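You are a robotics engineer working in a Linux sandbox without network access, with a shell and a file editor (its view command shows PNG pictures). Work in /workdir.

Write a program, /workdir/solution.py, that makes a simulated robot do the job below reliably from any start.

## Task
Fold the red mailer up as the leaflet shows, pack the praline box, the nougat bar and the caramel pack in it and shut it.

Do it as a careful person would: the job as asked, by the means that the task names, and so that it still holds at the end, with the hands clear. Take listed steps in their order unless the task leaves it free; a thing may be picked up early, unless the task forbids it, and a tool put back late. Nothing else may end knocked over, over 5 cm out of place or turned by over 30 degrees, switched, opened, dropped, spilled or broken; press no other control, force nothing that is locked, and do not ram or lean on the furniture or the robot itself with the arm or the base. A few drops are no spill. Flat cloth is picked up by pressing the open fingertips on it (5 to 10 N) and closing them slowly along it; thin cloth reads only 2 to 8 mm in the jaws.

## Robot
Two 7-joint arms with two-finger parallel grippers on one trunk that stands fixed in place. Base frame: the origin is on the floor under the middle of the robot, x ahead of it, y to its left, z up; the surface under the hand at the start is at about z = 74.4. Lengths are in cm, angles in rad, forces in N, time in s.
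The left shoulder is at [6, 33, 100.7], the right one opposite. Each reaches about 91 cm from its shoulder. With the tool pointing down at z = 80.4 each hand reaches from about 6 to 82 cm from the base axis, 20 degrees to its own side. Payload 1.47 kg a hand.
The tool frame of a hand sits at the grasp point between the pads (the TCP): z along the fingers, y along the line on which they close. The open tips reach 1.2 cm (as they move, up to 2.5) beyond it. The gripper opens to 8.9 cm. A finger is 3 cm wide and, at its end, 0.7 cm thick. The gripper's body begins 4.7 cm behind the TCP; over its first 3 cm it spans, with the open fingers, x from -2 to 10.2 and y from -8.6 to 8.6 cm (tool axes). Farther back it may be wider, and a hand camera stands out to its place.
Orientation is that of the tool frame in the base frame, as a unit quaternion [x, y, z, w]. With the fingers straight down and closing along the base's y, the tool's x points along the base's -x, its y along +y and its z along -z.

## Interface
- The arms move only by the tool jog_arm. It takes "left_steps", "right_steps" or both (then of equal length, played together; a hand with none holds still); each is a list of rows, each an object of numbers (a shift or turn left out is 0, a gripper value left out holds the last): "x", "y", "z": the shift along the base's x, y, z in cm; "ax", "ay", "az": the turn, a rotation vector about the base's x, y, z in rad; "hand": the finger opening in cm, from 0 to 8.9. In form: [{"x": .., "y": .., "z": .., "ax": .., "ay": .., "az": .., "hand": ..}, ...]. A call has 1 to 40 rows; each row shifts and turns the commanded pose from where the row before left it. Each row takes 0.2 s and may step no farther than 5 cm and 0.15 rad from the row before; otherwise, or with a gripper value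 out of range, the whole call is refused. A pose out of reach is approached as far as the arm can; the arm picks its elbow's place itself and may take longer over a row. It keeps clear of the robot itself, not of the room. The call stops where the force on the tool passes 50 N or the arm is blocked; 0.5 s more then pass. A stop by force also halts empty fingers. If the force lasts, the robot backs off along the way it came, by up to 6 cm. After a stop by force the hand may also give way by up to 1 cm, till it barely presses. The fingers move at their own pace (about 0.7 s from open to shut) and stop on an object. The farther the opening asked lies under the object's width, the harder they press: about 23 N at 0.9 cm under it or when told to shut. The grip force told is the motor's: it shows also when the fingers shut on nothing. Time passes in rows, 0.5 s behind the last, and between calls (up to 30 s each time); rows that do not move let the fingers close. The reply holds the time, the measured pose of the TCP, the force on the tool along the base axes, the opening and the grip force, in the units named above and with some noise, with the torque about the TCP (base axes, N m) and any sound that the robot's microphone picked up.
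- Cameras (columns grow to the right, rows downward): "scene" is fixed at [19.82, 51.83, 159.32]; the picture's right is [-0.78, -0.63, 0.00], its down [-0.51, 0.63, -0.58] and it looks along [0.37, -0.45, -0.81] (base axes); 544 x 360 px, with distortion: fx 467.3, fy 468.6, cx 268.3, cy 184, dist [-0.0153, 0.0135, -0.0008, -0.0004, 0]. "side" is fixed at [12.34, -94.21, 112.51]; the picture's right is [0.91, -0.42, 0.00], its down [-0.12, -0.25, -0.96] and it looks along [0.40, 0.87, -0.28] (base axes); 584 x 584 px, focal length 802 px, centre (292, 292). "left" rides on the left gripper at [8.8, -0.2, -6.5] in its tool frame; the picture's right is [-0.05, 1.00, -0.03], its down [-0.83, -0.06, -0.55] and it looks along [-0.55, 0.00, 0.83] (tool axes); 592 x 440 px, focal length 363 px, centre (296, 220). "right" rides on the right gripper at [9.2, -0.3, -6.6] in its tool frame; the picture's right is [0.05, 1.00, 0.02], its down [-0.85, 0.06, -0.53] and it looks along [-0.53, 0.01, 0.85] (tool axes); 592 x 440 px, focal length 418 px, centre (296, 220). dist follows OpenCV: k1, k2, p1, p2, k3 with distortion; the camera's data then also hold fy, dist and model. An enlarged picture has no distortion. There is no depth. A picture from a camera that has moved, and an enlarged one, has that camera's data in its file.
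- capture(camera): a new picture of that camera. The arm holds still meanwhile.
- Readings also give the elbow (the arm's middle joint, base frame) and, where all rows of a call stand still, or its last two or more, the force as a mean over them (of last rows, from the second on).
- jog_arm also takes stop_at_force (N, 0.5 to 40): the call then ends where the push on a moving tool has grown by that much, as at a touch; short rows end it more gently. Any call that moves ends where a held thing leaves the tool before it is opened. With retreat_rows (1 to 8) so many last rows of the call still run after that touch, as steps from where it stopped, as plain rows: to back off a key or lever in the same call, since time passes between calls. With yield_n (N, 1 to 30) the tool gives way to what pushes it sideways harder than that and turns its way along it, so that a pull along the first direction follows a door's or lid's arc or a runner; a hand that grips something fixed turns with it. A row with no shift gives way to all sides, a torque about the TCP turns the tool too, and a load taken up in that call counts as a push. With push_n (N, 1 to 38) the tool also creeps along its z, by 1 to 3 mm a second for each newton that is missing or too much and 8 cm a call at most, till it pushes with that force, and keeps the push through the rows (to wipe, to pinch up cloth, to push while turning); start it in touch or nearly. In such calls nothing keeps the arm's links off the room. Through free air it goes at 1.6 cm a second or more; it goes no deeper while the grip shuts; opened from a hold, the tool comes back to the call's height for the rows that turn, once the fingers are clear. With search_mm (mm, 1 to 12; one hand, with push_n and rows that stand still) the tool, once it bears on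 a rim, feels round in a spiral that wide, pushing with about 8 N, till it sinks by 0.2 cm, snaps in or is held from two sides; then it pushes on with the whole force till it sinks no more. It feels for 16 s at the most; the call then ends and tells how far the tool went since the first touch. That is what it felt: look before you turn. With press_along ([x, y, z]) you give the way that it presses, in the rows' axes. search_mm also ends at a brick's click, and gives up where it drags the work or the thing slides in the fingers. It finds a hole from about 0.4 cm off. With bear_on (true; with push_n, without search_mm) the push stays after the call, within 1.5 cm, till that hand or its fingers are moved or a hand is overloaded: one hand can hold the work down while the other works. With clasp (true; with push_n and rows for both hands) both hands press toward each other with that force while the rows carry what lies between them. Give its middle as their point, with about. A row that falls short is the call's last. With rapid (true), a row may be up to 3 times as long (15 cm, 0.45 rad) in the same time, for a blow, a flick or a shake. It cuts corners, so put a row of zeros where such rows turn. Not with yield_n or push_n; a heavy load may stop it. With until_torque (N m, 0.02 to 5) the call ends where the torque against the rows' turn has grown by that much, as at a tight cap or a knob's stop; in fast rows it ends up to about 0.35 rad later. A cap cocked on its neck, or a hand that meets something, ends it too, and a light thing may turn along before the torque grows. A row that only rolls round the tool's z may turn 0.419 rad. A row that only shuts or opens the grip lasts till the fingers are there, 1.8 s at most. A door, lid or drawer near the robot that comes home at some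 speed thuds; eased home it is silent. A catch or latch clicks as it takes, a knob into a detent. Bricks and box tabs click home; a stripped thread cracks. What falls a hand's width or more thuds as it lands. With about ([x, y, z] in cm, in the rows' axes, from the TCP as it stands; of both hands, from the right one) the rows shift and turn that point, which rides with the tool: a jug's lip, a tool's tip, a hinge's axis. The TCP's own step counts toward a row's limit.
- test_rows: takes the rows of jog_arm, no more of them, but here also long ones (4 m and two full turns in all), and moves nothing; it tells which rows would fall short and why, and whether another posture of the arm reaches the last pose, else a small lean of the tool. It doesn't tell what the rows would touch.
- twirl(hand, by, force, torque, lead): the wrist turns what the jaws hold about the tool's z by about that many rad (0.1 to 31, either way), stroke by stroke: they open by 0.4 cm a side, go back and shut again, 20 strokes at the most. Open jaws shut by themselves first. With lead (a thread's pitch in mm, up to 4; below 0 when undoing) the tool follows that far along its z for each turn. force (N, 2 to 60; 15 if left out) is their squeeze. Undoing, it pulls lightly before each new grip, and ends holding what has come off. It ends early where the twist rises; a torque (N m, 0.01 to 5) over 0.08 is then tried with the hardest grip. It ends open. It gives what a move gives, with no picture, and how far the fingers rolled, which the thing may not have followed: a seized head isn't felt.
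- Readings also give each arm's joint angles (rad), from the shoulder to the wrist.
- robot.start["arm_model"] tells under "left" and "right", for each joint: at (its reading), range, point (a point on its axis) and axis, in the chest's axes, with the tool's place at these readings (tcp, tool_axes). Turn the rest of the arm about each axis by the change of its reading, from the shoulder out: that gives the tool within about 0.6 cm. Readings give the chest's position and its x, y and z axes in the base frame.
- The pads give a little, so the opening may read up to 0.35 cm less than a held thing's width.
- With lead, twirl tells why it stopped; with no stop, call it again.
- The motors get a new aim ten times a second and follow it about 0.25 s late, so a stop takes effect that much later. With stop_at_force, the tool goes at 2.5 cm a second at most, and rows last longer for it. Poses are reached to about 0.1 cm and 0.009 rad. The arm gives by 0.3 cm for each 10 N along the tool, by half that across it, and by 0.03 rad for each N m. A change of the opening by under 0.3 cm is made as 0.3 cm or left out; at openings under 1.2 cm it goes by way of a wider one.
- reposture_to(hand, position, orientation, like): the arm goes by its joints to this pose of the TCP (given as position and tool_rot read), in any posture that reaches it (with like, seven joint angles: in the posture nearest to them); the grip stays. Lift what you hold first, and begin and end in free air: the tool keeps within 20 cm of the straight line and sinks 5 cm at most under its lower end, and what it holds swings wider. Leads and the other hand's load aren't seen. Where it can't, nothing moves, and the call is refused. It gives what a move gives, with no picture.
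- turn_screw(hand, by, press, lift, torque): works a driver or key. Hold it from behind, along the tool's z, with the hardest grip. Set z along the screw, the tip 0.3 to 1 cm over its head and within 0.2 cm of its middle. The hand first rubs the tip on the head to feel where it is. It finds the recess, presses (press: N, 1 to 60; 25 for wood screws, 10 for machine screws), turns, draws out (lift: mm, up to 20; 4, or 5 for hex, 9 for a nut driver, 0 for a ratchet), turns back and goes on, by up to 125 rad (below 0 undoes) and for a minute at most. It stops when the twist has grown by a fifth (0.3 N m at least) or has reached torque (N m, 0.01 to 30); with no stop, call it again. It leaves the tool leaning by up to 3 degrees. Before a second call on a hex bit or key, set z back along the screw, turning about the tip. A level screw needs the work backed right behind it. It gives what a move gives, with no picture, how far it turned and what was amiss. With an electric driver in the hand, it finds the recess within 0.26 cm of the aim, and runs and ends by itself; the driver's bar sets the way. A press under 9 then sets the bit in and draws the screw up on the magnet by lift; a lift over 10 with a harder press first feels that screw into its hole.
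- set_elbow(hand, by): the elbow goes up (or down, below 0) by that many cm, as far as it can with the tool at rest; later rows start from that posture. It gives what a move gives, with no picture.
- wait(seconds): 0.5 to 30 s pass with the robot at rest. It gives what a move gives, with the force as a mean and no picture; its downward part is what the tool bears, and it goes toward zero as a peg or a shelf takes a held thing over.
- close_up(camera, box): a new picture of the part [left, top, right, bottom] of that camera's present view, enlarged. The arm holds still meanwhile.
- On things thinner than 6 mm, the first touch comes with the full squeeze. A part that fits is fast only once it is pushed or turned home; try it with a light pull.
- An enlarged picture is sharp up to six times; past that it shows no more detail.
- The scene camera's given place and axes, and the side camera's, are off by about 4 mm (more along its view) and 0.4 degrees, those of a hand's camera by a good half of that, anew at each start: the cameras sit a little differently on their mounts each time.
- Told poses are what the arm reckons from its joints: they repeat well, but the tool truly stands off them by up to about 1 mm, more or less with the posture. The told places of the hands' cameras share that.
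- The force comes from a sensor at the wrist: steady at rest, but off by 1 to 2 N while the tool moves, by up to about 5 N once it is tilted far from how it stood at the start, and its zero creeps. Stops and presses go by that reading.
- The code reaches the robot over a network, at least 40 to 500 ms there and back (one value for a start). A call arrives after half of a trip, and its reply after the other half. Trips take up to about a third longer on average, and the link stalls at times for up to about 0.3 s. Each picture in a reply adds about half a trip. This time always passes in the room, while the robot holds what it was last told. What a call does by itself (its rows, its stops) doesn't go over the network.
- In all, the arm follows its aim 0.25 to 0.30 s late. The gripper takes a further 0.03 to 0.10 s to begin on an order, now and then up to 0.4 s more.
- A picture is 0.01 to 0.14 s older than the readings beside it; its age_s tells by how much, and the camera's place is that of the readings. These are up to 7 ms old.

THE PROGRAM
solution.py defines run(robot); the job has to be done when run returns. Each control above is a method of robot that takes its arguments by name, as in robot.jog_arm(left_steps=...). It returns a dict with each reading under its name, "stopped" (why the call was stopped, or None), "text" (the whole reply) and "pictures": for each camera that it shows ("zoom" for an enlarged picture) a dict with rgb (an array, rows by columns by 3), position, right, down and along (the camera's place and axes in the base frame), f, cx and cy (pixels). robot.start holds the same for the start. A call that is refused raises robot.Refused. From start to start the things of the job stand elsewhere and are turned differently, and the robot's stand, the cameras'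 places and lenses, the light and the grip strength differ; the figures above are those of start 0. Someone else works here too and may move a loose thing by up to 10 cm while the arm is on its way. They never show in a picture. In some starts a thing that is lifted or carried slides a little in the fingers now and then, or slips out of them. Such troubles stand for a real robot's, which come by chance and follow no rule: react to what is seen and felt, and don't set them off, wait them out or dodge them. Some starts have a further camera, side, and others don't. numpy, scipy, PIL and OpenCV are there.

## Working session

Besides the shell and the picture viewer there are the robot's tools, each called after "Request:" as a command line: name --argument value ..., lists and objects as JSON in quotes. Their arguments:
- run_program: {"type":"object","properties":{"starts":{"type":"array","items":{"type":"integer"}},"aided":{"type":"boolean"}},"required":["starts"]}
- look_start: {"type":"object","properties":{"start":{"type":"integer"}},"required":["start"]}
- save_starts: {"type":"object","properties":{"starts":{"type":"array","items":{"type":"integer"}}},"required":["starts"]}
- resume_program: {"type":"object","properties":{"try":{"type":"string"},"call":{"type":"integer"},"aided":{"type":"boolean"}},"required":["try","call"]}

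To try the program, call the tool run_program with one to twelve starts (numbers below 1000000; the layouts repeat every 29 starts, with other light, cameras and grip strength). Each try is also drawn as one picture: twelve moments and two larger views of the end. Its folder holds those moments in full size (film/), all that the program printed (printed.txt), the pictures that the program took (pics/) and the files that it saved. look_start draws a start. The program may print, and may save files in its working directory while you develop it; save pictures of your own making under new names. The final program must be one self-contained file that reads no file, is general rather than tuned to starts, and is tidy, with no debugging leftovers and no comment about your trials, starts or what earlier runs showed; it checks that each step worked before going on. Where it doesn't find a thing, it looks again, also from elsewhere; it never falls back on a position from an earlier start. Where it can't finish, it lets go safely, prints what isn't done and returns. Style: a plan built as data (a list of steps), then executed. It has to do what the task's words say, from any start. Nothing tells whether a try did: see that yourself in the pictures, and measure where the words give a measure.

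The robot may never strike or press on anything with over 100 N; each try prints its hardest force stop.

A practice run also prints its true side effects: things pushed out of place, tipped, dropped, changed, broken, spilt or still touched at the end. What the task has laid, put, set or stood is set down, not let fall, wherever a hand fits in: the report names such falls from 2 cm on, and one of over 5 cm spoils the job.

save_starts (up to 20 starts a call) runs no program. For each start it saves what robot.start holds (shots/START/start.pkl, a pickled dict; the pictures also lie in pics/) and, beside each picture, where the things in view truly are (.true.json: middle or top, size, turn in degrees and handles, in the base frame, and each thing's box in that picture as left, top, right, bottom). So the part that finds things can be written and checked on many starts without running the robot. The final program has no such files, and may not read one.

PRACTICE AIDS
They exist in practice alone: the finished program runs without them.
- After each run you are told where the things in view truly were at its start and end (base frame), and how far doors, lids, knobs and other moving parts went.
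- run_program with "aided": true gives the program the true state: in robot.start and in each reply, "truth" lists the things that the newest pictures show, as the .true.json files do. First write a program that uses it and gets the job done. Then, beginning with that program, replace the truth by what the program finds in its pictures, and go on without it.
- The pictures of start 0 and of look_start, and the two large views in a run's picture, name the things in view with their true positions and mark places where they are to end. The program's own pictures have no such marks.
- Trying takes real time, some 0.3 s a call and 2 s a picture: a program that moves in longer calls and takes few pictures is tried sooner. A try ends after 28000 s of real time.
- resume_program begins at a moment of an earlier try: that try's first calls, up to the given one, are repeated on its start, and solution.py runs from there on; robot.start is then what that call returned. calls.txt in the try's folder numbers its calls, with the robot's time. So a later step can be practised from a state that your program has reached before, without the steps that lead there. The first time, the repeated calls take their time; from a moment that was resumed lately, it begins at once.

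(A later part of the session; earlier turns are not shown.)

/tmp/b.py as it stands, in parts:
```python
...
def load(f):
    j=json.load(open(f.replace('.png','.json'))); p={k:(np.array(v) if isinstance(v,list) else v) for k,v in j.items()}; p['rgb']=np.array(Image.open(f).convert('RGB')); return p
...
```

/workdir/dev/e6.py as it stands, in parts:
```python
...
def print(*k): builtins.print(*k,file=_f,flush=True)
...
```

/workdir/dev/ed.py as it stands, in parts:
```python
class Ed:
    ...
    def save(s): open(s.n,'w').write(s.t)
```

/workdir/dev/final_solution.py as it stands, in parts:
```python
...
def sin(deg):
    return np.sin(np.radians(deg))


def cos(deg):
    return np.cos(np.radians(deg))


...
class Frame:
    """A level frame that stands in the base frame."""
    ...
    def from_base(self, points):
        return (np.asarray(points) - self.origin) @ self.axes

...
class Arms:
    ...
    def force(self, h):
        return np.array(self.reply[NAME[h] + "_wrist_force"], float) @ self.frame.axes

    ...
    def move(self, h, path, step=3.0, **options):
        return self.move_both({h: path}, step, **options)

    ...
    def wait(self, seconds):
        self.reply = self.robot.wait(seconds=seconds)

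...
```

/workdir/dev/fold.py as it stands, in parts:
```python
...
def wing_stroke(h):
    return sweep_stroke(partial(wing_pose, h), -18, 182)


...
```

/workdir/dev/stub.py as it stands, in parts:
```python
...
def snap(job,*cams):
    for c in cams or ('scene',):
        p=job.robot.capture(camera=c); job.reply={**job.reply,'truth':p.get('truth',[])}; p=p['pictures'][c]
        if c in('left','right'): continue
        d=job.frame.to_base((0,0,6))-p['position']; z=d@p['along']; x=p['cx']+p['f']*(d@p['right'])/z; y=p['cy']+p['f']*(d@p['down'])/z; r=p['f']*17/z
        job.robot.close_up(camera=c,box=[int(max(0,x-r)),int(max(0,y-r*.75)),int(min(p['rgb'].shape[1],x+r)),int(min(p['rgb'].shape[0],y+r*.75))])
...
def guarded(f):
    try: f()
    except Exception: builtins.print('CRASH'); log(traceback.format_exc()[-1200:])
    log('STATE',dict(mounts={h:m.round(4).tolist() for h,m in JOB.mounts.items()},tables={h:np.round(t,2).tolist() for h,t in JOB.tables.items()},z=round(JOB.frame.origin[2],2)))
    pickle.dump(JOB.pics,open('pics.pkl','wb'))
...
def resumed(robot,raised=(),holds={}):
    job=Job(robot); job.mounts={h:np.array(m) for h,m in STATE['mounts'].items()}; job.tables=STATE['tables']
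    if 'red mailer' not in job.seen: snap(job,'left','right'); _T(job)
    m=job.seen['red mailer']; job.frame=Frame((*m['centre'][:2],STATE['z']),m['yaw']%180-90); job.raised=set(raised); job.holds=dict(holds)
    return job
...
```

```bash
cd /workdir && python3 - <<'E'
import glob,os,json
from PIL import Image,ImageDraw
fs=['runs/110_start110/pics/%s.png'%n for n in ('501_left','506_left','518_left','524_right','529_right','541_right')]
boxes=[(210,170,450,370)]*3+[(130,170,370,370)]*3
im=Image.new('RGB',(600*3,500*2))
for i,(f,b) in enumerate(zip(fs,boxes)):
    a=Image.open(f).convert('RGB').crop(b).resize((600,500),Image.LANCZOS).point(lambda v:min(255,int(255*(v/255)**0.6))); ImageDraw.Draw(a).text((4,4),os.path.basename(f),fill='white'); im.paste(a,((i%3)*600,(i//3)*500))
im.save('dev/m110c.png')
for f in glob.glob('shots/110/pics/*.true.json'):
    d=json.load(open(f)); d=d if isinstance(d,list) else d.get('things',d)
    for t in d:
        if any(k in t['name'] for k in('praline','nougat','caramel')): print(t['name'],t['size'])
E
sed -n 965,1024p solution.py
```

```text
praline box [10.7, 5.8, 1.7]
nougat bar [11.8, 3.6, 1.5]
caramel pack [8.0, 4.3, 1.6]
praline box [10.7, 5.8, 1.7]
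nougat bar [11.8, 3.6, 1.5]
caramel pack [8.0, 4.3, 1.6]
praline box [10.7, 5.8, 1.7]
nougat bar [11.8, 3.6, 1.5]
caramel pack [8.0, 4.3, 1.6]
praline box [10.7, 5.8, 1.7]
nougat bar [11.8, 3.6, 1.5]
caramel pack [8.0, 4.3, 1.6]
# ---------------------------------------------------------------- ears and wings

def behind_flap(h, end, hinge, radius, angle, axes):
    """The shut fingers against the back of a flap that turns about an upright crease."""
    along = cos(angle) * h * V - sin(angle) * end * U
    push = -sin(angle) * h * V - cos(angle) * end * U
    bulk = 1.6 * abs(axes[:, 0] @ push) + 0.7 * abs(axes[:, 1] @ push) + CARD / 2
    return tips_at(hinge + radius * along - bulk * push, axes, 0)


def ear_pose(h, end, angle, wide=0):
    leans = ((10, -15, -25), (30, 27, 20)) if end == BACK else ((6, 10, 15), (3, 10, 20))
    u, v = (np.interp(angle, (0, 60, 155), lean) for lean in leans)
    hinge = vec(6.1 * end, 9.0 * h, np.interp(angle, (0, 45), (2.8, 2.4)) + wide / 4)
    return behind_flap(h, end, hinge, np.interp(angle, (0, 45), (5, 4.2)) + wide, angle, facing(h * V, u, v * h))


def wing_pose(h, angle, wide=0):
    axes = facing(h * V, np.interp(angle, (0, 60, 155), (5, -5, -28)), 18 * h)
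    return behind_flap(h, BACK, vec(5.9, 8.2 * h, 12.3), 4.6 + wide, angle, axes)


def sweep_stroke(pose_at, first, last):
    """From beside a flap round behind it, along with it, and back till it no longer follows."""
    arc = [pose_at(t) for t in np.linspace(first, last, 22)]
    return [pose_at(first + 5, 4)] + arc + [(pose_at(t)[0], arc[-1][1], 0) for t in np.linspace(last, 70, 8)]


def ear_stroke(h, end):
    return sweep_stroke(partial(ear_pose, h, end), -20 if end == BACK else -32, 168)


def wing_stroke(h):
    return sweep_stroke(partial(wing_pose, h), -18, 182)


def sweep(job, h, stroke):
    """Sweeps a flap round and holds it there so that the crease sets."""
    job.travel(h, *stroke)
    job.move(h, stroke[1:2])
    require(not job.move(h, stroke[1:-8], 1, stop_at_force=15), "the flap is caught")
    job.wait(11)
    job.move(h, stroke[-8:], 1.5)


def fold_ear(job, h, end):
    hold(job, -h, hold_base)
    sweep(job, h, ear_stroke(h, end))
    job.travel(h, standby(h) if end == BACK else standby(h, 5))
    require(not job.sees_card(h, grid((6.5, 7.1), (9.9, 10.9), 0, 0.1) * (end, h, 1)), "the ear still sticks out")


def fold_wing(job, h):
    hold(job, -h, hold_wall)
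    sweep(job, h, wing_stroke(h))
    park(job, h)
    require(not job.sees_card(h, grid((6, 7), (11, 12.5), 14, 0.1) * (1, h, 1)), "the wing still sticks out")


# ---------------------------------------------------------------- side walls
```

View /workdir/dev/m110c.png

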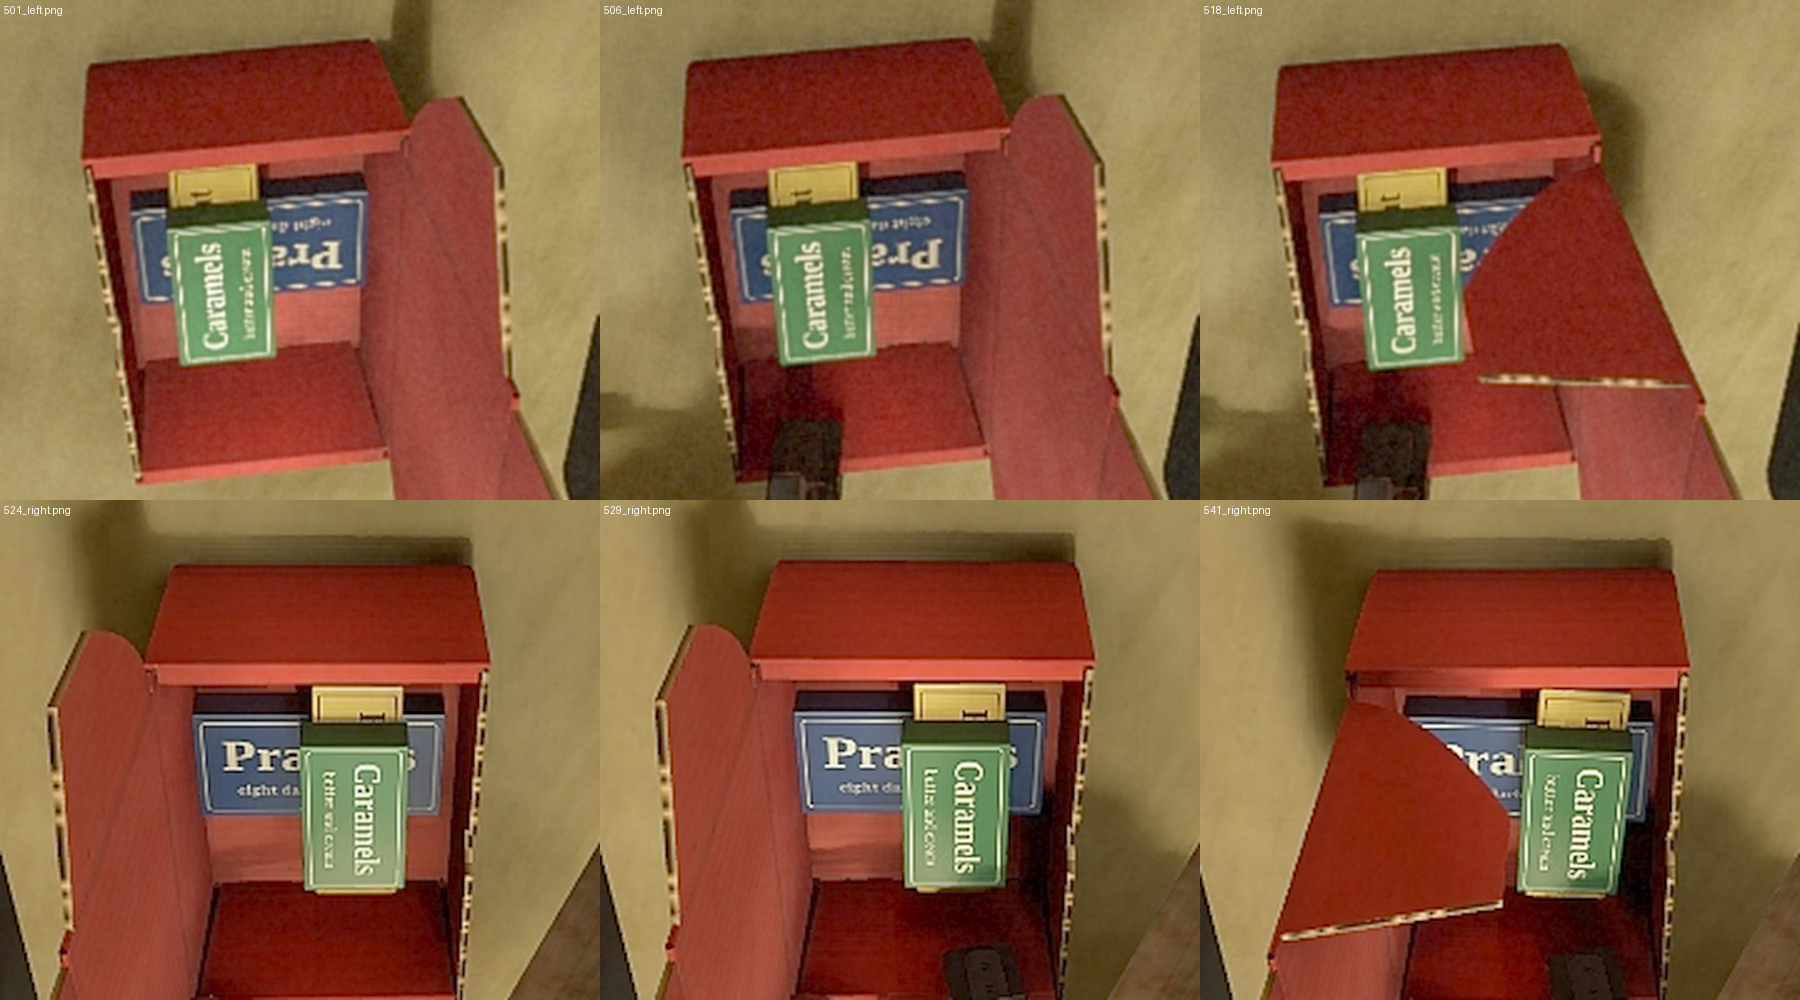

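```bash
cd /workdir && cat > dev/t5.py <<'E'
import glob,pickle,numpy as np,json
def rel(T,n):
    m=T['red mailer']; y=np.radians(m['yaw']%180-90); d=np.array(T[n]['centre'])-m['centre']
    return d[0]*np.cos(y)+d[1]*np.sin(y)
for f in sorted(glob.glob('runs/*/pics.pkl'))[-150:]:
    try: P=pickle.load(open(f,'rb'))
    except Exception as e: continue
    out={}
    for p in P:
        if 'wing' in p['step'] or 'lid' in p['step']:
            T=p['truth']
            try: out.setdefault(p['step'],(round(rel(T,'praline box'),2),round(rel(T,'nougat bar'),2))); L=T['praline box']['size'][0]
            except KeyError: pass
    if len(out)>2: print(f[5:-9],L,' '.join('%5.2f/%5.2f'%v for v in out.values()))
s=[]
for f in glob.glob('shots/*/pics/000_scene.true.json'):
    d=json.load(open(f)); d=d if isinstance(d,list) else d.get('things',d)
    s+=[t['size'][0] for t in d if t['name']=='praline box']
print(sorted(s))
E
python3 dev/t5.py; grep -n "st(" dev/fold.py | tail -30
```

```text
056_start1 10.1  0.13/-1.08  0.13/-1.21  0.13/-1.21
070_start31 10.3  0.20/-1.20  0.10/-1.20  0.20/-1.20
071_start29 9.8  0.30/-1.11  0.40/-1.01  0.40/-1.01
071_start30 10.1  0.22/-1.08  0.22/-1.08  0.22/-1.15
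071_start33 9.3  0.18/-1.11  0.25/-1.02  0.28/-0.99
071_start36 10.6  0.41/-1.02  0.40/-1.03  0.31/-1.02
076_start32 9.3  0.01/-1.10 -0.01/-1.13  0.01/-1.07
076_start34 9.8  0.61/-1.12  0.62/-1.00  0.62/-1.10
076_start35 9.3  0.28/-1.03  0.18/-1.13  0.08/-1.23
076_start37 9.9  0.40/-1.00  0.39/-1.01  0.40/-0.90
076_start40 10.6  0.41/-1.10  0.31/-1.10  0.30/-1.10
076_start41 9.9  0.20/-1.10  0.20/-1.00  0.29/-1.00
076_start42 10.0  0.30/-1.00  0.30/-1.10  0.20/-1.20
076_start43 9.5  0.13/-1.04  0.16/-1.11  0.13/-1.14
078_start38 10.3  0.25/-1.14  0.19/-1.14  0.19/-1.23
078_start39 9.3  0.29/-1.08  0.29/-1.08  0.29/-1.07
078_start58 9.8  0.26/-1.19  0.37/-1.29  0.47/-1.19
078_start59 10.1  0.31/-1.02  0.22/-1.12  0.22/-1.14
078_start60 10.3  0.30/-1.20  0.31/-1.10  0.32/-1.09
078_start62 9.3  0.08/-1.06  0.05/-1.18  0.01/-1.13
078_start63 9.8  0.04/-1.20  0.04/-1.20 -0.06/-1.30
078_start65 10.6  0.28/-1.05  0.28/-1.15  0.20/-1.17
078_start70 9.9  0.19/-1.00  0.19/-1.10  0.19/-1.00
082_start61 9.3 -0.06/-1.17 -0.06/-1.07 -0.19/-1.20
082_start64 9.3  0.29/-1.12  0.30/-1.11  0.30/-1.11
082_start66 9.9  0.40/-1.10  0.40/-1.10  0.30/-1.20
082_start69 10.6  0.40/-1.00  0.30/-1.10  0.30/-1.10
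082_start71 10.0  0.30/-1.20  0.20/-1.20  0.20/-1.30
082_start72 9.5  0.25/-1.07  0.19/-1.14  0.16/-1.17
082_start88 10.1  0.02/-1.19  0.02/-1.21  0.02/-1.21
082_start91 9.3  0.22/-1.12  0.22/-1.10  0.22/-1.09
082_start94 10.6  0.18/-1.13  0.28/-1.15  0.10/-1.23
082_start96 10.3  0.44/-1.18  0.34/-1.18  0.38/-1.24
082_start99 9.9  0.19/-1.00  0.09/-1.10  0.08/-1.10
090_start101 9.5  0.22/-1.20  0.32/-1.20  0.19/-1.33  0.19/-1.33
090_start66 9.9  0.30/-1.20  0.30/-1.20  0.20/-1.30  0.20/-1.30
090_start68 9.3  0.08/-1.12  0.18/-1.02  0.08/-1.13  0.08/-1.13
090_start87 9.8  0.17/-1.04  0.16/-1.05  0.18/-0.94  0.18/-0.94
090_start89 10.3  0.09/-1.20  0.09/-1.20  0.09/-1.21  0.09/-1.21
090_start90 9.3  0.96/-0.96  0.96/-1.06  0.96/-1.04  0.96/-1.04
090_start92 9.8  0.10/-1.14  0.12/-1.20  0.12/-1.22  0.12/-1.22
090_start93 9.3  0.19/-1.11  0.19/-1.22  0.19/-1.21  0.19/-1.21
090_start95 9.9  0.30/-1.10  0.30/-1.10  0.30/-1.10  0.30/-1.10
090_start97 9.3  0.19/-1.02  0.18/-1.13  0.28/-1.02  0.18/-1.12
090_start98 10.6  0.30/-1.10  0.30/-1.20  0.30/-1.20  0.30/-1.20
090_start99 9.9  0.09/-1.20  0.09/-1.10  0.19/-1.11  0.19/-1.11
100_start117 10.1  0.22/-1.04  0.22/-1.14  0.22/-1.14  0.22/-1.14
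100_start120 9.3  0.14/-1.16  0.14/-1.16  0.12/-1.18  0.14/-1.16
100_start121 9.8  0.31/-1.00  0.31/-1.00  0.21/-1.00  0.21/-1.00
100_start123 10.6  0.38/-0.98  0.16/-1.12  0.28/-1.00  0.28/-1.00
100_start125 10.3  0.35/-0.98  0.45/-0.89  0.45/-0.89  0.45/-0.89
100_start126 9.3  0.31/-1.19  0.30/-1.19  0.20/-1.29  0.20/-1.29
100_start128 9.9  0.19/-1.00  0.19/-1.00  0.19/-1.00  0.19/-1.00
100_start129 10.0  0.10/-1.00  0.10/-1.10  0.10/-1.00  0.10/-1.00
100_start130 9.5  0.10/-1.17  0.10/-1.17  0.00/-1.26  0.00/-1.26
100_start150 9.8  0.20/-1.02  0.20/-1.12  0.22/-1.02  0.22/-1.02
106_start46 10.5  0.06/-1.16  0.06/-1.16  0.18/-1.14  0.18/-1.14
106_start47 9.3  0.10/-1.26  0.10/-1.24  0.07/-1.26  0.07/-1.26
106_start51 9.5  0.20/-1.12  0.18/-1.13  0.18/-1.22  0.18/-1.22
106_start76 9.3  0.32/-1.17  0.32/-1.14  0.32/-1.17  0.32/-1.17
107_start105 9.3  0.31/-1.05  0.33/-1.14  0.33/-1.15  0.33/-1.15
107_start17 10.5  0.46/-1.09  0.44/-1.12  0.44/-1.14  0.44/-1.14
107_start18 9.3  0.43/-1.10  0.33/-1.18  0.43/-1.20  0.33/-1.30
107_start22 9.5  0.18/-1.05  0.18/-1.05  0.18/-1.05  0.18/-1.05
107_start46 10.5  0.17/-1.26  0.10/-1.36  0.19/-1.26  0.19/-1.26
107_start51 9.5  0.10/-1.24  0.18/-1.16  0.16/-1.25  0.18/-1.24
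108_start134 9.3  0.75/-0.99  0.77/-1.07  0.75/-1.09  0.75/-1.09
108_start18 9.3  0.46/-0.99  0.39/-0.97  0.46/-0.97  0.46/-0.99
108_start47 9.3  0.12/-1.14  0.12/-1.21  0.12/-1.24  0.12/-1.24
[9.3, 9.3, 9.3, 9.3, 9.3, 9.3, 9.3, 9.3, 9.3, 9.3, 9.3, 9.3, 9.3, 9.3, 9.3, 9.3, 9.4, 9.5, 9.5, 9.5, 9.7, 9.8, 9.8, 9.8, 9.8, 9.8, 9.9, 9.9, 9.9, 9.9, 10.0, 10.0, 10.1, 10.1, 10.1, 10.1, 10.3, 10.3, 10.3, 10.3, 10.3, 10.4, 10.4, 10.5, 10.6, 10.6, 10.6, 10.6, 10.6, 10.7, 10.7, 10.8]
347:    st(job, 'one', -h, h)
350:    st(job, 'over', -h)
399:    st(job, 'swept', h)
446:    st(job, '88', h)
450:    st(job, '55', h)
455:        st(job, 'way %.2f shift %d' % (rolling_leeway(job, shift), shift))
459:    st(job, 'left', h)
475:            st(job, 'drawn %.2f' % (job.place(h)[2] - tip_reach(job.width(h))), h)
523:            st(job, 'press %d %.2f' % (angle, job.place(h)[2]), h)
525:    st(job, 'final', h)
527:    st(job, 'home %.2f %s' % (job.place(h)[2], np.round(job.joints(h), 1)), h)
552:        st(job, 'rolled', h)
558:        st(job, 'seated', h)
576:    goal = job.easiest(sorted(places, key=job.frame.distance), partial(closing_strokes, job), 0.2)
582:        st(job, 'moved', h)
591:    st(job, 'on top %s' % job.place(h), h)
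608:                    st(job, 'item %s %.0f %.2f %.2f' % (job.frame.to_base(top[0])[:2], bearing(top[1]) + job.frame.yaw, *top[2:]))
644:    st(job, 'laid %.2f' % (job.place(h)[2] - pose[0][2]), h)
654:    st(job, 'packed %d' % len(top))
670:    way = job.easiest(itertools.product((None, 8, 18), leans, (0, 1), signs), lambda way: [(h, stroke(way))])
674:    st(job, 'picked', h)
680:    st(job, 'slid %.2f' % slid, h)
698:        st(job, 'pile %.1f %.1f' % (u, v))
733:        st(job, 'pressed to %d' % last, -h, h)
739:    st(job, 'down', h, -h)
742:    st(job, 'firm', h, -h)
746:    st(job, 'bent %s' % job.place(-h), h, idle=idle)
750:    st(job, 'horn %s' % job.place(h), h)
755:    st(job, 'tilted', h, -h)
761:    st(job, 'home %.2f' % (job.place(-h)[2] - on_lid(-h, 90)[0][2]), -h)
```

```bash
cd /workdir && cat > dev/e20.py <<'E'
STATE=dict(mounts={1:[0.]*6,-1:[0.]*6},tables={1:[0.2,-0.7],-1:[0.2,-0.7]},z=73.25)
def sweets(job,tag):
    snap(job,'scene','side'); _T(job)
    m=job.seen['red mailer']; F=Frame(m['centre'],m['yaw']%180-90)
    log(tag,m['centre'],m['yaw'],m['tilt'],[F.from_base(job.seen[n]['centre']).round(2) for n in('praline box','nougat bar','caramel pack') if n in job.seen],job.force(1),job.force(-1),ang(job))
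def run(robot):
    def f():
        job=resumed(robot,WALLS+[('side',1),('side',-1)]); log(robot.start['text']); sweets(job,'swept')
        job.wait(11); sweets(job,'waited')
        s=wing_stroke(-1)
        for p in s[-8:]:
            job.move(-1,[p],1.5); sweets(job,'back')
    guarded(f)
E
dev/mk e20.py; grep -h " home " runs/{090,100,106,107,108}_*/log.txt | grep -v "\[.*\] .* F" | awk '{print $2}' | sort -n | tr '\n' ' '; grep -h "^STATE" runs/107_start22/log.txt
```

```text
-0.19 -0.17 -0.17 -0.16 -0.16 -0.15 -0.15 -0.14 -0.14 -0.13 -0.13 -0.13 -0.13 -0.13 -0.13 -0.13 -0.12 -0.12 -0.12 -0.12 -0.12 -0.12 -0.11 -0.11 -0.10 -0.10 -0.10 -0.10 -0.09 -0.09 -0.09 -0.09 -0.09 -0.06 -0.06 0.45 STATE {'mounts': {1: [0.038, 0.0057, -0.1921, -0.0002, -0.0008, 0.0003], -1: [0.1511, -0.0852, -0.6633, 0.0047, 0.0018, -0.0013]}, 'tables': {1: [0.4099999964237213, -0.10999999940395355], -1: [0.3100000023841858, -0.15000000596046448]}, 'z': np.float64(74.95)}
```

Request:
resume_program --try "110_start110" --call 480 --aided true

```text
start 110: the program ran to its end; ended at 1009 s after 49 calls; force stops 0; side effects: sweets box left side is still touched; sweets box left inner is still touched; picture: runs/112_start110/film.png
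truly, at the start (base frame, cm): red mailer middle [40.8, 0.4, 73.4], turned -62.0 degrees; praline box middle [36.6, -23.9, 74.1], turned -132.0 degrees; red mailer inside top [41.2, 0.6, 73.6], turned -62.0 degrees; nougat bar middle [55.0, -35.4, 74.0], turned -171.0 degrees; caramel pack middle [60.4, -23.7, 74.1], turned 43.0 degrees; red mailer back wall middle [49.1, 4.9, 73.4], turned to -0.0 degrees (shut 90.0, open 0.0); red mailer right back ear middle [54.5, -5.4, 73.4], turned to 0.0 degrees (shut 90.0, open 0.0); red mailer lid middle [57.2, 9.2, 73.4], turned to -0.0 degrees (shut 90.0, open 0.0); red mailer right lid wing middle [62.3, -0.2, 73.4], turned to 0.0 degrees (shut 90.0, open 0.0); red mailer left back ear middle [43.4, 15.0, 73.4], turned to 0.0 degrees (shut 90.0, open 0.0); red mailer right outer wall middle [46.9, -10.9, 73.4], turned to -0.0 degrees (shut 90.0, open 0.0); red mailer left lid wing middle [52.0, 18.7, 73.4], turned to 0.0 degrees (shut 90.0, open 0.0); red mailer left outer wall middle [34.7, 11.6, 73.4], turned to -0.0 degrees (shut 90.0, open 0.0); red mailer right wall top middle [48.8, -14.2, 73.4], turned to 0.0 degrees (shut 90.0, open 0.0); red mailer front wall middle [32.7, -4.1, 73.4], turned to 0.0 degrees (shut 90.0, open 0.0); red mailer tuck flap middle [64.9, 13.4, 73.4], turned to -0.0 degrees (shut 90.0, open 0.0)
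truly, at the end (base frame, cm): red mailer middle [41.7, -0.6, 73.5], turned -72.0 degrees; praline box middle [42.1, -0.7, 74.4], turned -163.0 degrees; caramel pack middle [40.6, -0.9, 77.6], turned 108.0 degrees; red mailer left wall top middle [39.0, 8.0, 80.4], turned to 90.4 degrees (shut 90.0, open 0.0); red mailer left front ear middle [35.9, 7.0, 76.8], turned to 89.6 degrees (shut 90.0, open 0.0); red mailer left inner wall middle [39.1, 7.7, 76.9], turned to 90.0 degrees (shut 90.0, open 0.0); red mailer left outer wall middle [38.9, 8.3, 76.9], turned to 89.9 degrees (shut 90.0, open 0.0); red mailer right lid wing middle [47.5, -6.9, 86.2], turned to 100.8 degrees (shut 90.0, open 0.0); red mailer left back ear middle [42.2, 9.0, 76.8], turned to 89.6 degrees (shut 90.0, open 0.0); red mailer right wall top middle [44.4, -9.2, 80.3], turned to 90.9 degrees (shut 90.0, open 0.0); red mailer left lid wing middle [42.9, 7.9, 86.2], turned to 100.2 degrees (shut 90.0, open 0.0); red mailer front wall middle [36.1, -2.4, 76.9], turned to 90.0 degrees (shut 90.0, open 0.0); red mailer right outer wall middle [44.5, -9.5, 76.9], turned to 89.6 degrees (shut 90.0, open 0.0); red mailer right back ear middle [47.6, -8.2, 76.8], turned to 89.5 degrees (shut 90.0, open 0.0); red mailer right inner wall middle [44.3, -8.9, 76.9], turned to 88.5 degrees (shut 90.0, open 0.0); red mailer right front ear middle [41.3, -10.2, 76.8], turned to 89.5 degrees (shut 90.0, open 0.0)
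truly, parts that move: red mailer back wall turns from 90 (shut) to 0 (open) degrees: -0 at the start, -0.1 to 132.1 on the way, 88.4 at the end; red mailer right back ear turns from 90 (shut) to 0 (open) degrees: 0 at the start, -4 to 153.7 on the way, 89.5 at the end; red mailer lid turns from 90 (shut) to 0 (open) degrees: -0 at the start, -8.6 to -0 on the way, -1.4 at the end; red mailer right lid wing turns from 90 (shut) to 0 (open) degrees: 0 at the start, -4.3 to 170.3 on the way, 100.8 at the end; red mailer left back ear turns from 90 (shut) to 0 (open) degrees: 0 at the start, 0 to 155.1 on the way, 89.6 at the end; red mailer right outer wall turns from 90 (shut) to 0 (open) degrees: -0 at the start, -6 to 90.5 on the way, 89.6 at the end; red mailer left lid wing turns from 90 (shut) to 0 (open) degrees: 0 at the start, 0 to 167.7 on the way, 100.2 at the end; red mailer left outer wall turns from 90 (shut) to 0 (open) degrees: -0 at the start, -0 to 90.4 on the way, 89.9 at the end
```

```bash
cd /workdir && cat runs/112_start110/log.txt | cut -c1-260; grep -B12 -A8 " home 0.45" runs/{090,100,106,107,108}_*/log.txt | cut -c1-200; diff <(head -480 runs/110_start110/calls.txt) <(head -480 runs/112_start110/calls.txt) | head
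```

```text
t: 986.1
left_position: [36.54, 7.17, 80.85]
left_tool_rot: [-0.154, 0.984, 0.013, 0.084]
left_wrist_force: [1.2, 1.4, 0.0]
left_ft_torque: [-0.2, 0.19, 0.13]
left_width: 0.97
left_finger_force: 20.3
left_joint angles: [0.77, 0.024, -0.03, 2.56, -0.314, 0.492, -1.817]
left_elbow: [10.4, 29.02, 129.91]
right_position: [46.76, -3.8, 87.7]
right_tool_rot: [0.793, -0.539, 0.019, -0.283]
right_wrist_force: [-1.9, -0.7, 0.3]
right_ft_torque: [0.01, -0.06, -0.01]
right_width: 0.0
right_finger_force: 16.6
right_joint angles: [-0.831, 0.218, 1.4, 2.553, -0.003, 0.014, 1.702]
right_elbow: [14.69, -34.8, 129.1]
right joints allow a turn about the tool's z of: [1.92, -5.76]
chest position: [0.01, -0.01, 100.69]
chest axes: [[1.0, 0.0, 0.0], [0.0, 1.0, 0.0], [0.0, 0.0, 1.0]]
   ! 2 close_up ['2.70 times; it has an f, cx and cy of its own'] [] None None [([41.8, -0.6], -72.0)]
   ! 4 close_up ['2.60 times; it has an f, cx and cy of its own'] [] None None [([41.8, -0.6], -72.0)]
swept [41.8, -0.6, 73.5] -72.0 0 [array([ 0.25, -0.19,  0.9 ]), array([-1.3 ,  0.21,  2.5 ]), array([-1.23,  0.09,  4.1 ])] [1.57 0.96 0.  ] [-2.02 -0.08  0.3 ] L=-4 LLW=100 RLW=166
   ! 7 close_up ['2.70 times; it has an f, cx and cy of its own'] [] None None [([41.8, -0.6], -72.0)]
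   ! 9 close_up ['2.60 times; it has an f, cx and cy of its own'] [] None None [([41.8, -0.6], -72.0)]
waited [41.8, -0.6, 73.5] -72.0 0 [array([ 0.25, -0.19,  0.9 ]), array([-1.3 ,  0.21,  2.5 ]), array([-1.23,  0.09,  4.1 ])] [ 1.23  0.86 -0.3 ] [-1.45 -0.26  0.5 ] L=-4 LLW=100 RLW=167
   ! 12 close_up ['2.70 times; it has an f, cx and cy of its own'] [] None None [([41.8, -0.6], -72.0)]
   ! 14 close_up ['2.60 times; it has an f, cx and cy of its own'] [] None None [([41.8, -0.6], -72.0)]
back [41.8, -0.6, 73.5] -72.0 0 [array([ 0.25, -0.19,  0.9 ]), array([-1.3 ,  0.21,  2.5 ]), array([-1.23,  0.09,  4.1 ])] [ 1.16  0.67 -0.5 ] [-1.52 -0.14  0.8 ] L=-4 LLW=100 RLW=170
   ! 17 close_up ['2.70 times; it has an f, cx and cy of its own'] [] None None [([41.8, -0.6], -72.0)]
   ! 19 close_up ['2.60 times; it has an f, cx and cy of its own'] [] None None [([41.8, -0.6], -72.0)]
back [41.8, -0.6, 73.5] -72.0 0 [array([ 0.25, -0.19,  0.9 ]), array([-1.39,  0.24,  2.5 ]), array([-1.23,  0.09,  4.1 ])] [1.36 0.61 0.1 ] [-0.95  0.31  0.5 ] L=-3 LLW=100 RLW=159
   ! 22 close_up ['2.70 times; it has an f, cx and cy of its own'] [] None None [([41.7, -0.6], -72.0)]
   ! 24 close_up ['2.60 times; it has an f, cx and cy of its own'] [] None None [([41.7, -0.6], -72.0)]
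back [41.7, -0.6, 73.5] -72.0 0 [array([ 0.35, -0.22,  0.9 ]), array([-1.3 ,  0.21,  2.5 ]), array([-1.14,  0.05,  4.1 ])] [0.65 1.68 1.  ] [-0.76  0.25  0.4 ] LLW=100 RLW=144
   ! 27 close_up ['2.70 times; it has an f, cx and cy of its own'] [] None None [([41.7, -0.6], -72.0)]
   ! 29 close_up ['2.60 times; it has an f, cx and cy of its own'] [] None None [([41.7, -0.6], -72.0)]
back [41.7, -0.6, 73.5] -72.0 0 [array([ 0.35, -0.22,  0.9 ]), array([-1.3 ,  0.21,  2.5 ]), array([-1.14,  0.05,  4.1 ])] [0.59 0.86 0.2 ] [-0.63 -0.    0.4 ] LLW=100 RLW=131
   ! 32 close_up ['2.70 times; it has an f, cx and cy of its own'] [] None None [([41.7, -0.6], -72.0)]
   ! 34 close_up ['2.60 times; it has an f, cx and cy of its own'] [] None None [([41.7, -0.6], -72.0)]
back [41.7, -0.6, 73.5] -72.0 0 [array([ 0.35, -0.22,  0.9 ]), array([-1.3 ,  0.21,  2.5 ]), array([-1.14,  0.05,  4.1 ])] [ 0.06  0.51 -0.1 ] [-0.63 -0.    0.6 ] LLW=100 RLW=115
   ! 37 close_up ['2.70 times; it has an f, cx and cy of its own'] [] None None [([41.7, -0.6], -72.0)]
   ! 39 close_up ['2.60 times; it has an f, cx and cy of its own'] [] None None [([41.7, -0.6], -72.0)]
back [41.7, -0.6, 73.5] -72.0 0 [array([ 0.35, -0.22,  0.9 ]), array([-1.3 ,  0.21,  2.5 ]), array([-1.14,  0.05,  4.1 ])] [0.28 1.17 0.1 ] [-0.44  0.25  0.5 ] LLW=100 RLW=101
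   ! 42 close_up ['2.70 times; it has an f, cx and cy of its own'] [] None None [([41.7, -0.6], -72.0)]
   ! 44 close_up ['2.60 times; it has an f, cx and cy of its own'] [] None None [([41.7, -0.6], -72.0)]
back [41.7, -0.6, 73.5] -72.0 0 [array([ 0.35, -0.22,  0.9 ]), array([-1.3 ,  0.21,  2.5 ]), array([-1.14,  0.05,  4.1 ])] [0.5  0.89 0.2 ] [-0.38  0.44  0.4 ] LLW=100 RLW=101
   ! 47 close_up ['2.70 times; it has an f, cx and cy of its own'] [] None None [([41.7, -0.6], -72.0)]
   ! 49 close_up ['2.60 times; it has an f, cx and cy of its own'] [] None None [([41.7, -0.6], -72.0)]
back [41.7, -0.6, 73.5] -72.0 0 [array([ 0.35, -0.22,  0.9 ]), array([-1.3 ,  0.21,  2.5 ]), array([-1.14,  0.05,  4.1 ])] [0.28 0.54 0.  ] [-0.51  0.38  0.4 ] LLW=100 RLW=101
STATE {'mounts': {1: [0.0, 0.0, 0.0, 0.0, 0.0, 0.0], -1: [0.0, 0.0, 0.0, 0.0, 0.0, 0.0]}, 'tables': {1: [0.2, -0.7], -1: [0.2, -0.7]}, 'z': np.float64(73.25)}
runs/090_start68/log.txt-== shut the lid 466 951
runs/090_start68/log.txt-  look right 1.00  [-0.   0.3  0.1] 0/0 LLW=102 RLW=100
runs/090_start68/log.txt-  look right 1.00  [-0.   0.3  0.1] 0/0 LLW=102 RLW=100
runs/090_start68/log.txt-  down r F[-0.7  0.5  1. ] w0.00 l F[-1.4  1.6  8.8] w8.08 [-0.   0.3  0.1] 0/0 L=82 LLW=102 TF=4
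runs/090_start68/log.txt-  firm r F[-0.3  0.   0.6] w0.00 l F[-3.7  1.  28.4] w8.44 [-0.   0.3  0.1] 0/0 L=82 LLW=102 TF=4
runs/090_start68/log.txt-  bent [-6.46 -3.3  10.2 ] r F[-8.3 -2.   0.6] w0.00 l F[-2.1  1.3 27.8] w8.44 [0.6 0.2 0.1] 2/0 L=84 LLW=102 TF=68
runs/090_start68/log.txt-  horn [-7.   -3.37  9.24] r F[-4.9 -0.6 10.1] w0.00 [0.6 0.2 0.1] 2/0 L=86 LLW=102 TF=60
runs/090_start68/log.txt-   ! 492 jog_arm ['row 2 (left hand): LEFT'] ['l'] [-0.1, 0.1, -0.1] [-1.2, 0.2, 1.1] [([42.6, 21.4], -79.0)]
runs/090_start68/log.txt-  pressed to 50 l F[-0.4  0.7 -0.4] w0.00 r F[-0.8 -0.1  0.7] w0.00 [2.1 0.4 0.1] 6/0 L=86 LLW=102 RLW=100 TF=58
runs/090_start68/log.txt-  tilted r F[-2.  -0.1  2.7] w0.00 l F[-0.2  0.6 -0.3] w0.00 [2.5 0.4 0.1] 7/0 L=85 LLW=102 RLW=100 TF=69
runs/090_start68/log.txt-  pressed to 69 l F[-0.2  0.6 -0.3] w0.00 r F[-1.   0.2  0.6] w0.00 [2.9 0.6 0.1] 8/0 L=83 LLW=102 RLW=100 TF=66
runs/090_start68/log.txt-  pressed to 86 l F[0.5 0.9 1.2] w0.00 r F[-0.2  0.1  0. ] w8.57 [3.3 0.7 0.1] 8/0 L=86 LLW=102 RLW=100 TF=46
runs/090_start68/log.txt:  home 0.45 l F[0.  0.6 1. ] w0.00 [3.3 0.7 0.1] 8/0 L=87 LLW=102 RLW=100 TF=40
runs/090_start68/log.txt-  look left 0.63  [3.3 0.7 0.1] 8/0 L=55 LLW=102 RLW=100 TF=40
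runs/090_start68/log.txt-  joints [-0.307, -0.531, 0.005, 2.313, 0.0, 1.36, 1.351] [0.908, -0.037, -0.161, 1.862, -0.005, 1.312, 2.236] [-1.96 22.03 31.04] [ -1.97 -22.05  31.01]
runs/090_start68/log.txt-  TROUBLE the tuck is not inside l F[-0.1  0.4 -0.1] w8.60 r F[0. 0. 0.] w8.57 [3.3 0.7 0.1] 8/0 L=55 LLW=102 RLW=100 TF=40
runs/090_start68/log.txt-== shut the lid 512 1054
runs/090_start68/log.txt-  look right 0.49  [3.3 0.7 0.1] 8/0 L=55 LLW=102 RLW=100 TF=40
runs/090_start68/log.txt-  look right 0.68  [0.  0.2 0.1] 0/0 L=55 LLW=102 RLW=100 TF=40
runs/090_start68/log.txt-  look right 0.64  [0.1 0.2 0.1] 0/0 L=55 LLW=102 RLW=100 TF=40
runs/090_start68/log.txt-  look right 0.61  [0.1 0.2 0.1] 0/0 L=55 LLW=102 RLW=100 TF=40
```

```bash
cd /workdir && python3 - <<'E'
t=open('dev/e20.py').read()
t=t.replace("snap(job,'scene','side')","snap(job,'left','right')")
i=t.index('def run')
open('dev/e21h.py','w').write(t[:i])
open('dev/e21.py','w').write(t[:i]+'''def run(robot):
    def f():
        job=resumed(robot,WALLS+[('side',1),('side',-1)]); log(robot.start['text']); snap(job,'scene'); _T(job); sweets(job,'returned')
    guarded(f)
''')
E
dev/mk e21.py
```

```text
(no output)
```

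Request:
resume_program --try "110_start110" --call 482 --aided true

```text
start 110: the program ran to its end; ended at 1001 s after 4 calls; force stops 0; side effects: sweets box left side is still touched; sweets box left inner is still touched; picture: runs/113_start110/film.png
truly, at the start (base frame, cm): red mailer middle [40.8, 0.4, 73.4], turned -62.0 degrees; praline box middle [36.6, -23.9, 74.1], turned -132.0 degrees; red mailer inside top [41.2, 0.6, 73.6], turned -62.0 degrees; nougat bar middle [55.0, -35.4, 74.0], turned -171.0 degrees; caramel pack middle [60.4, -23.7, 74.1], turned 43.0 degrees; red mailer back wall middle [49.1, 4.9, 73.4], turned to -0.0 degrees (shut 90.0, open 0.0); red mailer right back ear middle [54.5, -5.4, 73.4], turned to 0.0 degrees (shut 90.0, open 0.0); red mailer lid middle [57.2, 9.2, 73.4], turned to -0.0 degrees (shut 90.0, open 0.0); red mailer right lid wing middle [62.3, -0.2, 73.4], turned to 0.0 degrees (shut 90.0, open 0.0); red mailer left back ear middle [43.4, 15.0, 73.4], turned to 0.0 degrees (shut 90.0, open 0.0); red mailer right outer wall middle [46.9, -10.9, 73.4], turned to -0.0 degrees (shut 90.0, open 0.0); red mailer left lid wing middle [52.0, 18.7, 73.4], turned to 0.0 degrees (shut 90.0, open 0.0); red mailer left outer wall middle [34.7, 11.6, 73.4], turned to -0.0 degrees (shut 90.0, open 0.0); red mailer right wall top middle [48.8, -14.2, 73.4], turned to 0.0 degrees (shut 90.0, open 0.0); red mailer front wall middle [32.7, -4.1, 73.4], turned to 0.0 degrees (shut 90.0, open 0.0); red mailer tuck flap middle [64.9, 13.4, 73.4], turned to -0.0 degrees (shut 90.0, open 0.0)
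truly, at the end (base frame, cm): red mailer middle [41.7, -0.6, 73.5], turned -72.0 degrees; praline box middle [42.1, -0.7, 74.4], turned -163.0 degrees; nougat bar middle [40.4, -0.8, 76.0], turned 107.0 degrees; caramel pack middle [40.6, -0.9, 77.6], turned 108.0 degrees; red mailer left wall top middle [39.0, 7.9, 80.3], turned to 90.4 degrees (shut 90.0, open 0.0); red mailer left front ear middle [35.9, 7.0, 76.8], turned to 89.6 degrees (shut 90.0, open 0.0); red mailer left inner wall middle [39.1, 7.7, 76.9], turned to 90.0 degrees (shut 90.0, open 0.0); red mailer left outer wall middle [38.9, 8.3, 76.9], turned to 90.0 degrees (shut 90.0, open 0.0); red mailer right lid wing middle [47.6, -6.9, 86.2], turned to 99.8 degrees (shut 90.0, open 0.0); red mailer left lid wing middle [42.9, 7.9, 86.2], turned to 100.2 degrees (shut 90.0, open 0.0); red mailer right wall top middle [44.4, -9.2, 80.3], turned to 91.0 degrees (shut 90.0, open 0.0); red mailer front wall middle [36.1, -2.4, 76.9], turned to 90.0 degrees (shut 90.0, open 0.0); red mailer right outer wall middle [44.5, -9.5, 76.9], turned to 89.6 degrees (shut 90.0, open 0.0); red mailer right inner wall middle [44.3, -8.8, 76.9], turned to 88.5 degrees (shut 90.0, open 0.0); red mailer right back ear middle [47.6, -8.2, 76.8], turned to 89.5 degrees (shut 90.0, open 0.0); red mailer back wall middle [47.4, 1.2, 76.9], turned to 89.2 degrees (shut 90.0, open 0.0)
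truly, parts that move: red mailer back wall turns from 90 (shut) to 0 (open) degrees: -0 at the start, -0 to 89.2 on the way, 89.2 at the end; red mailer right back ear turns from 90 (shut) to 0 (open) degrees: 0 at the start, 0 to 89.5 on the way, 89.5 at the end; red mailer lid turns from 90 (shut) to 0 (open) degrees: -0 at the start, -4.5 to -0 on the way, -4 at the end; red mailer right lid wing turns from 90 (shut) to 0 (open) degrees: 0 at the start, 0 to 166.9 on the way, 99.8 at the end; red mailer left back ear turns from 90 (shut) to 0 (open) degrees: 0 at the start, 0 to 0 on the way, 0 at the end; red mailer right outer wall turns from 90 (shut) to 0 (open) degrees: -0 at the start, -0 to 89.6 on the way, 89.6 at the end; red mailer left lid wing turns from 90 (shut) to 0 (open) degrees: 0 at the start, 0 to 100.3 on the way, 100.2 at the end; red mailer left outer wall turns from 90 (shut) to 0 (open) degrees: -0 at the start, -0 to 90.1 on the way, 90 at the end
```

```bash
cd /workdir && cat $(ls -d runs/*start110 | tail -1)/log.txt | cut -c1-260
```

```text
t: 1000.5
left_position: [36.52, 7.16, 80.84]
left_tool_rot: [-0.152, 0.985, 0.013, 0.084]
left_wrist_force: [0.2, 0.7, -0.3]
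left_ft_torque: [-0.12, 0.1, 0.0]
left_width: 0.97
left_finger_force: 20.3
left_joint angles: [0.77, 0.024, -0.028, 2.562, -0.314, 0.492, -1.822]
left_elbow: [10.4, 29.02, 129.91]
right_position: [47.11, -11.98, 87.93]
right_tool_rot: [0.793, -0.539, 0.019, -0.283]
right_wrist_force: [-0.6, 0.1, 0.4]
right_ft_torque: [-0.03, -0.05, -0.03]
right_width: 0.0
right_finger_force: 16.7
right_joint angles: [-1.426, 0.346, 1.772, 2.66, -0.134, 0.072, 1.597]
right_elbow: [12.39, -41.1, 128.6]
right joints allow a turn about the tool's z of: [2.269, -5.585]
chest position: [0.01, -0.01, 100.69]
chest axes: [[1.0, 0.0, 0.0], [0.0, 1.0, 0.0], [0.0, 0.0, 1.0]]
   ! 2 close_up ['2.70 times; it has an f, cx and cy of its own'] [] None None [([41.7, -0.6], -72.0)]
returned [41.7, -0.6, 73.5] -72.0 0 [array([ 0.35, -0.22,  0.9 ]), array([-1.3 ,  0.21,  2.5 ]), array([-1.14,  0.05,  4.1 ])] [ 0.41  0.6  -0.3 ] [-0.54  0.28  0.4 ] LLW=100 RLW=100
STATE {'mounts': {1: [0.0, 0.0, 0.0, 0.0, 0.0, 0.0], -1: [0.0, 0.0, 0.0, 0.0, 0.0, 0.0]}, 'tables': {1: [0.2, -0.7], -1: [0.2, -0.7]}, 'z': np.float64(73.25)}
```

Request:
resume_program --try "110_start110" --call 483 --aided true

```text
start 110: the program ran to its end; ended at 1002 s after 4 calls; force stops 0; side effects: sweets box left side is still touched; sweets box left inner is still touched; picture: runs/114_start110/film.png
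truly, at the start (base frame, cm): red mailer middle [40.8, 0.4, 73.4], turned -62.0 degrees; praline box middle [36.6, -23.9, 74.1], turned -132.0 degrees; red mailer inside top [41.2, 0.6, 73.6], turned -62.0 degrees; nougat bar middle [55.0, -35.4, 74.0], turned -171.0 degrees; caramel pack middle [60.4, -23.7, 74.1], turned 43.0 degrees; red mailer back wall middle [49.1, 4.9, 73.4], turned to -0.0 degrees (shut 90.0, open 0.0); red mailer right back ear middle [54.5, -5.4, 73.4], turned to 0.0 degrees (shut 90.0, open 0.0); red mailer lid middle [57.2, 9.2, 73.4], turned to -0.0 degrees (shut 90.0, open 0.0); red mailer right lid wing middle [62.3, -0.2, 73.4], turned to 0.0 degrees (shut 90.0, open 0.0); red mailer left back ear middle [43.4, 15.0, 73.4], turned to 0.0 degrees (shut 90.0, open 0.0); red mailer right outer wall middle [46.9, -10.9, 73.4], turned to -0.0 degrees (shut 90.0, open 0.0); red mailer left lid wing middle [52.0, 18.7, 73.4], turned to 0.0 degrees (shut 90.0, open 0.0); red mailer left outer wall middle [34.7, 11.6, 73.4], turned to -0.0 degrees (shut 90.0, open 0.0); red mailer right wall top middle [48.8, -14.2, 73.4], turned to 0.0 degrees (shut 90.0, open 0.0); red mailer front wall middle [32.7, -4.1, 73.4], turned to 0.0 degrees (shut 90.0, open 0.0); red mailer tuck flap middle [64.9, 13.4, 73.4], turned to -0.0 degrees (shut 90.0, open 0.0)
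truly, at the end (base frame, cm): red mailer middle [41.7, -0.6, 73.5], turned -72.0 degrees; praline box middle [42.1, -0.7, 74.4], turned -163.0 degrees; nougat bar middle [40.4, -0.8, 76.0], turned 107.0 degrees; caramel pack middle [40.6, -0.9, 77.6], turned 108.0 degrees; red mailer left wall top middle [39.0, 8.0, 80.3], turned to 90.4 degrees (shut 90.0, open 0.0); red mailer left front ear middle [35.9, 7.0, 76.8], turned to 89.6 degrees (shut 90.0, open 0.0); red mailer left inner wall middle [39.1, 7.7, 76.9], turned to 90.0 degrees (shut 90.0, open 0.0); red mailer left outer wall middle [38.9, 8.3, 76.9], turned to 90.0 degrees (shut 90.0, open 0.0); red mailer left back ear middle [42.1, 9.0, 76.8], turned to 89.6 degrees (shut 90.0, open 0.0); red mailer left lid wing middle [42.9, 7.9, 86.2], turned to 100.2 degrees (shut 90.0, open 0.0); red mailer front wall middle [36.1, -2.4, 76.9], turned to 90.0 degrees (shut 90.0, open 0.0); red mailer back wall middle [47.4, 1.2, 76.9], turned to 89.2 degrees (shut 90.0, open 0.0); red mailer lid middle [47.6, 1.3, 86.1], turned to -1.4 degrees (shut 90.0, open 0.0); red mailer tuck flap middle [48.0, 1.4, 94.9], turned to -0.0 degrees (shut 90.0, open 0.0); red mailer right wall top middle [44.4, -9.2, 80.3], turned to 91.0 degrees (shut 90.0, open 0.0); red mailer right inner wall middle [44.3, -8.8, 76.9], turned to 88.5 degrees (shut 90.0, open 0.0)
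truly, parts that move: red mailer back wall turns from 90 (shut) to 0 (open) degrees: -0 at the start, -0 to 89.2 on the way, 89.2 at the end; red mailer right back ear turns from 90 (shut) to 0 (open) degrees: 0 at the start, 0 to 89.5 on the way, 89.5 at the end; red mailer lid turns from 90 (shut) to 0 (open) degrees: -0 at the start, -4.5 to -0 on the way, -1.4 at the end; red mailer right lid wing turns from 90 (shut) to 0 (open) degrees: 0 at the start, 0 to 166.9 on the way, 99.8 at the end; red mailer left back ear turns from 90 (shut) to 0 (open) degrees: 0 at the start, 0 to 89.6 on the way, 89.6 at the end; red mailer right outer wall turns from 90 (shut) to 0 (open) degrees: -0 at the start, -0 to 89.6 on the way, 89.6 at the end; red mailer left lid wing turns from 90 (shut) to 0 (open) degrees: 0 at the start, 0 to 100.3 on the way, 100.2 at the end; red mailer left outer wall turns from 90 (shut) to 0 (open) degrees: -0 at the start, -0 to 90.1 on the way, 90 at the end
```

```bash
cd /workdir; cat $(ls -d runs/*start110 | tail -1)/log.txt | cut -c1-260
```

```text
t: 1001.9
left_position: [36.52, 7.16, 80.84]
left_tool_rot: [-0.152, 0.985, 0.013, 0.084]
left_wrist_force: [0.6, 0.9, -0.1]
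left_ft_torque: [-0.14, 0.1, 0.01]
left_width: 0.97
left_finger_force: 20.3
left_joint angles: [0.77, 0.024, -0.028, 2.562, -0.314, 0.492, -1.82]
left_elbow: [10.4, 29.02, 129.91]
right_position: [47.12, -11.97, 104.36]
right_tool_rot: [0.793, -0.54, 0.02, -0.282]
right_wrist_force: [-0.7, 0.2, 0.4]
right_ft_torque: [-0.04, -0.05, -0.03]
right_width: 0.0
right_finger_force: 16.7
right_joint angles: [-1.883, 0.581, 2.354, 2.417, -0.274, 0.632, 1.824]
right_elbow: [5.49, -46.5, 127.2]
right joints allow a turn about the tool's z of: [1.745, -5.585]
chest position: [0.01, -0.01, 100.69]
chest axes: [[1.0, -0.0001, 0.0], [0.0001, 1.0, 0.0], [0.0, 0.0, 1.0]]
   ! 2 close_up ['2.70 times; it has an f, cx and cy of its own'] [] None None [([41.7, -0.6], -72.0)]
returned [41.7, -0.6, 73.5] -72.0 0 [array([ 0.35, -0.22,  0.9 ]), array([-1.3 ,  0.21,  2.5 ]), array([-1.14,  0.05,  4.1 ])] [ 0.85  0.67 -0.1 ] [-0.6   0.41  0.4 ] LLW=100
STATE {'mounts': {1: [0.0, 0.0, 0.0, 0.0, 0.0, 0.0], -1: [0.0, 0.0, 0.0, 0.0, 0.0, 0.0]}, 'tables': {1: [0.2, -0.7], -1: [0.2, -0.7]}, 'z': np.float64(73.25)}
```

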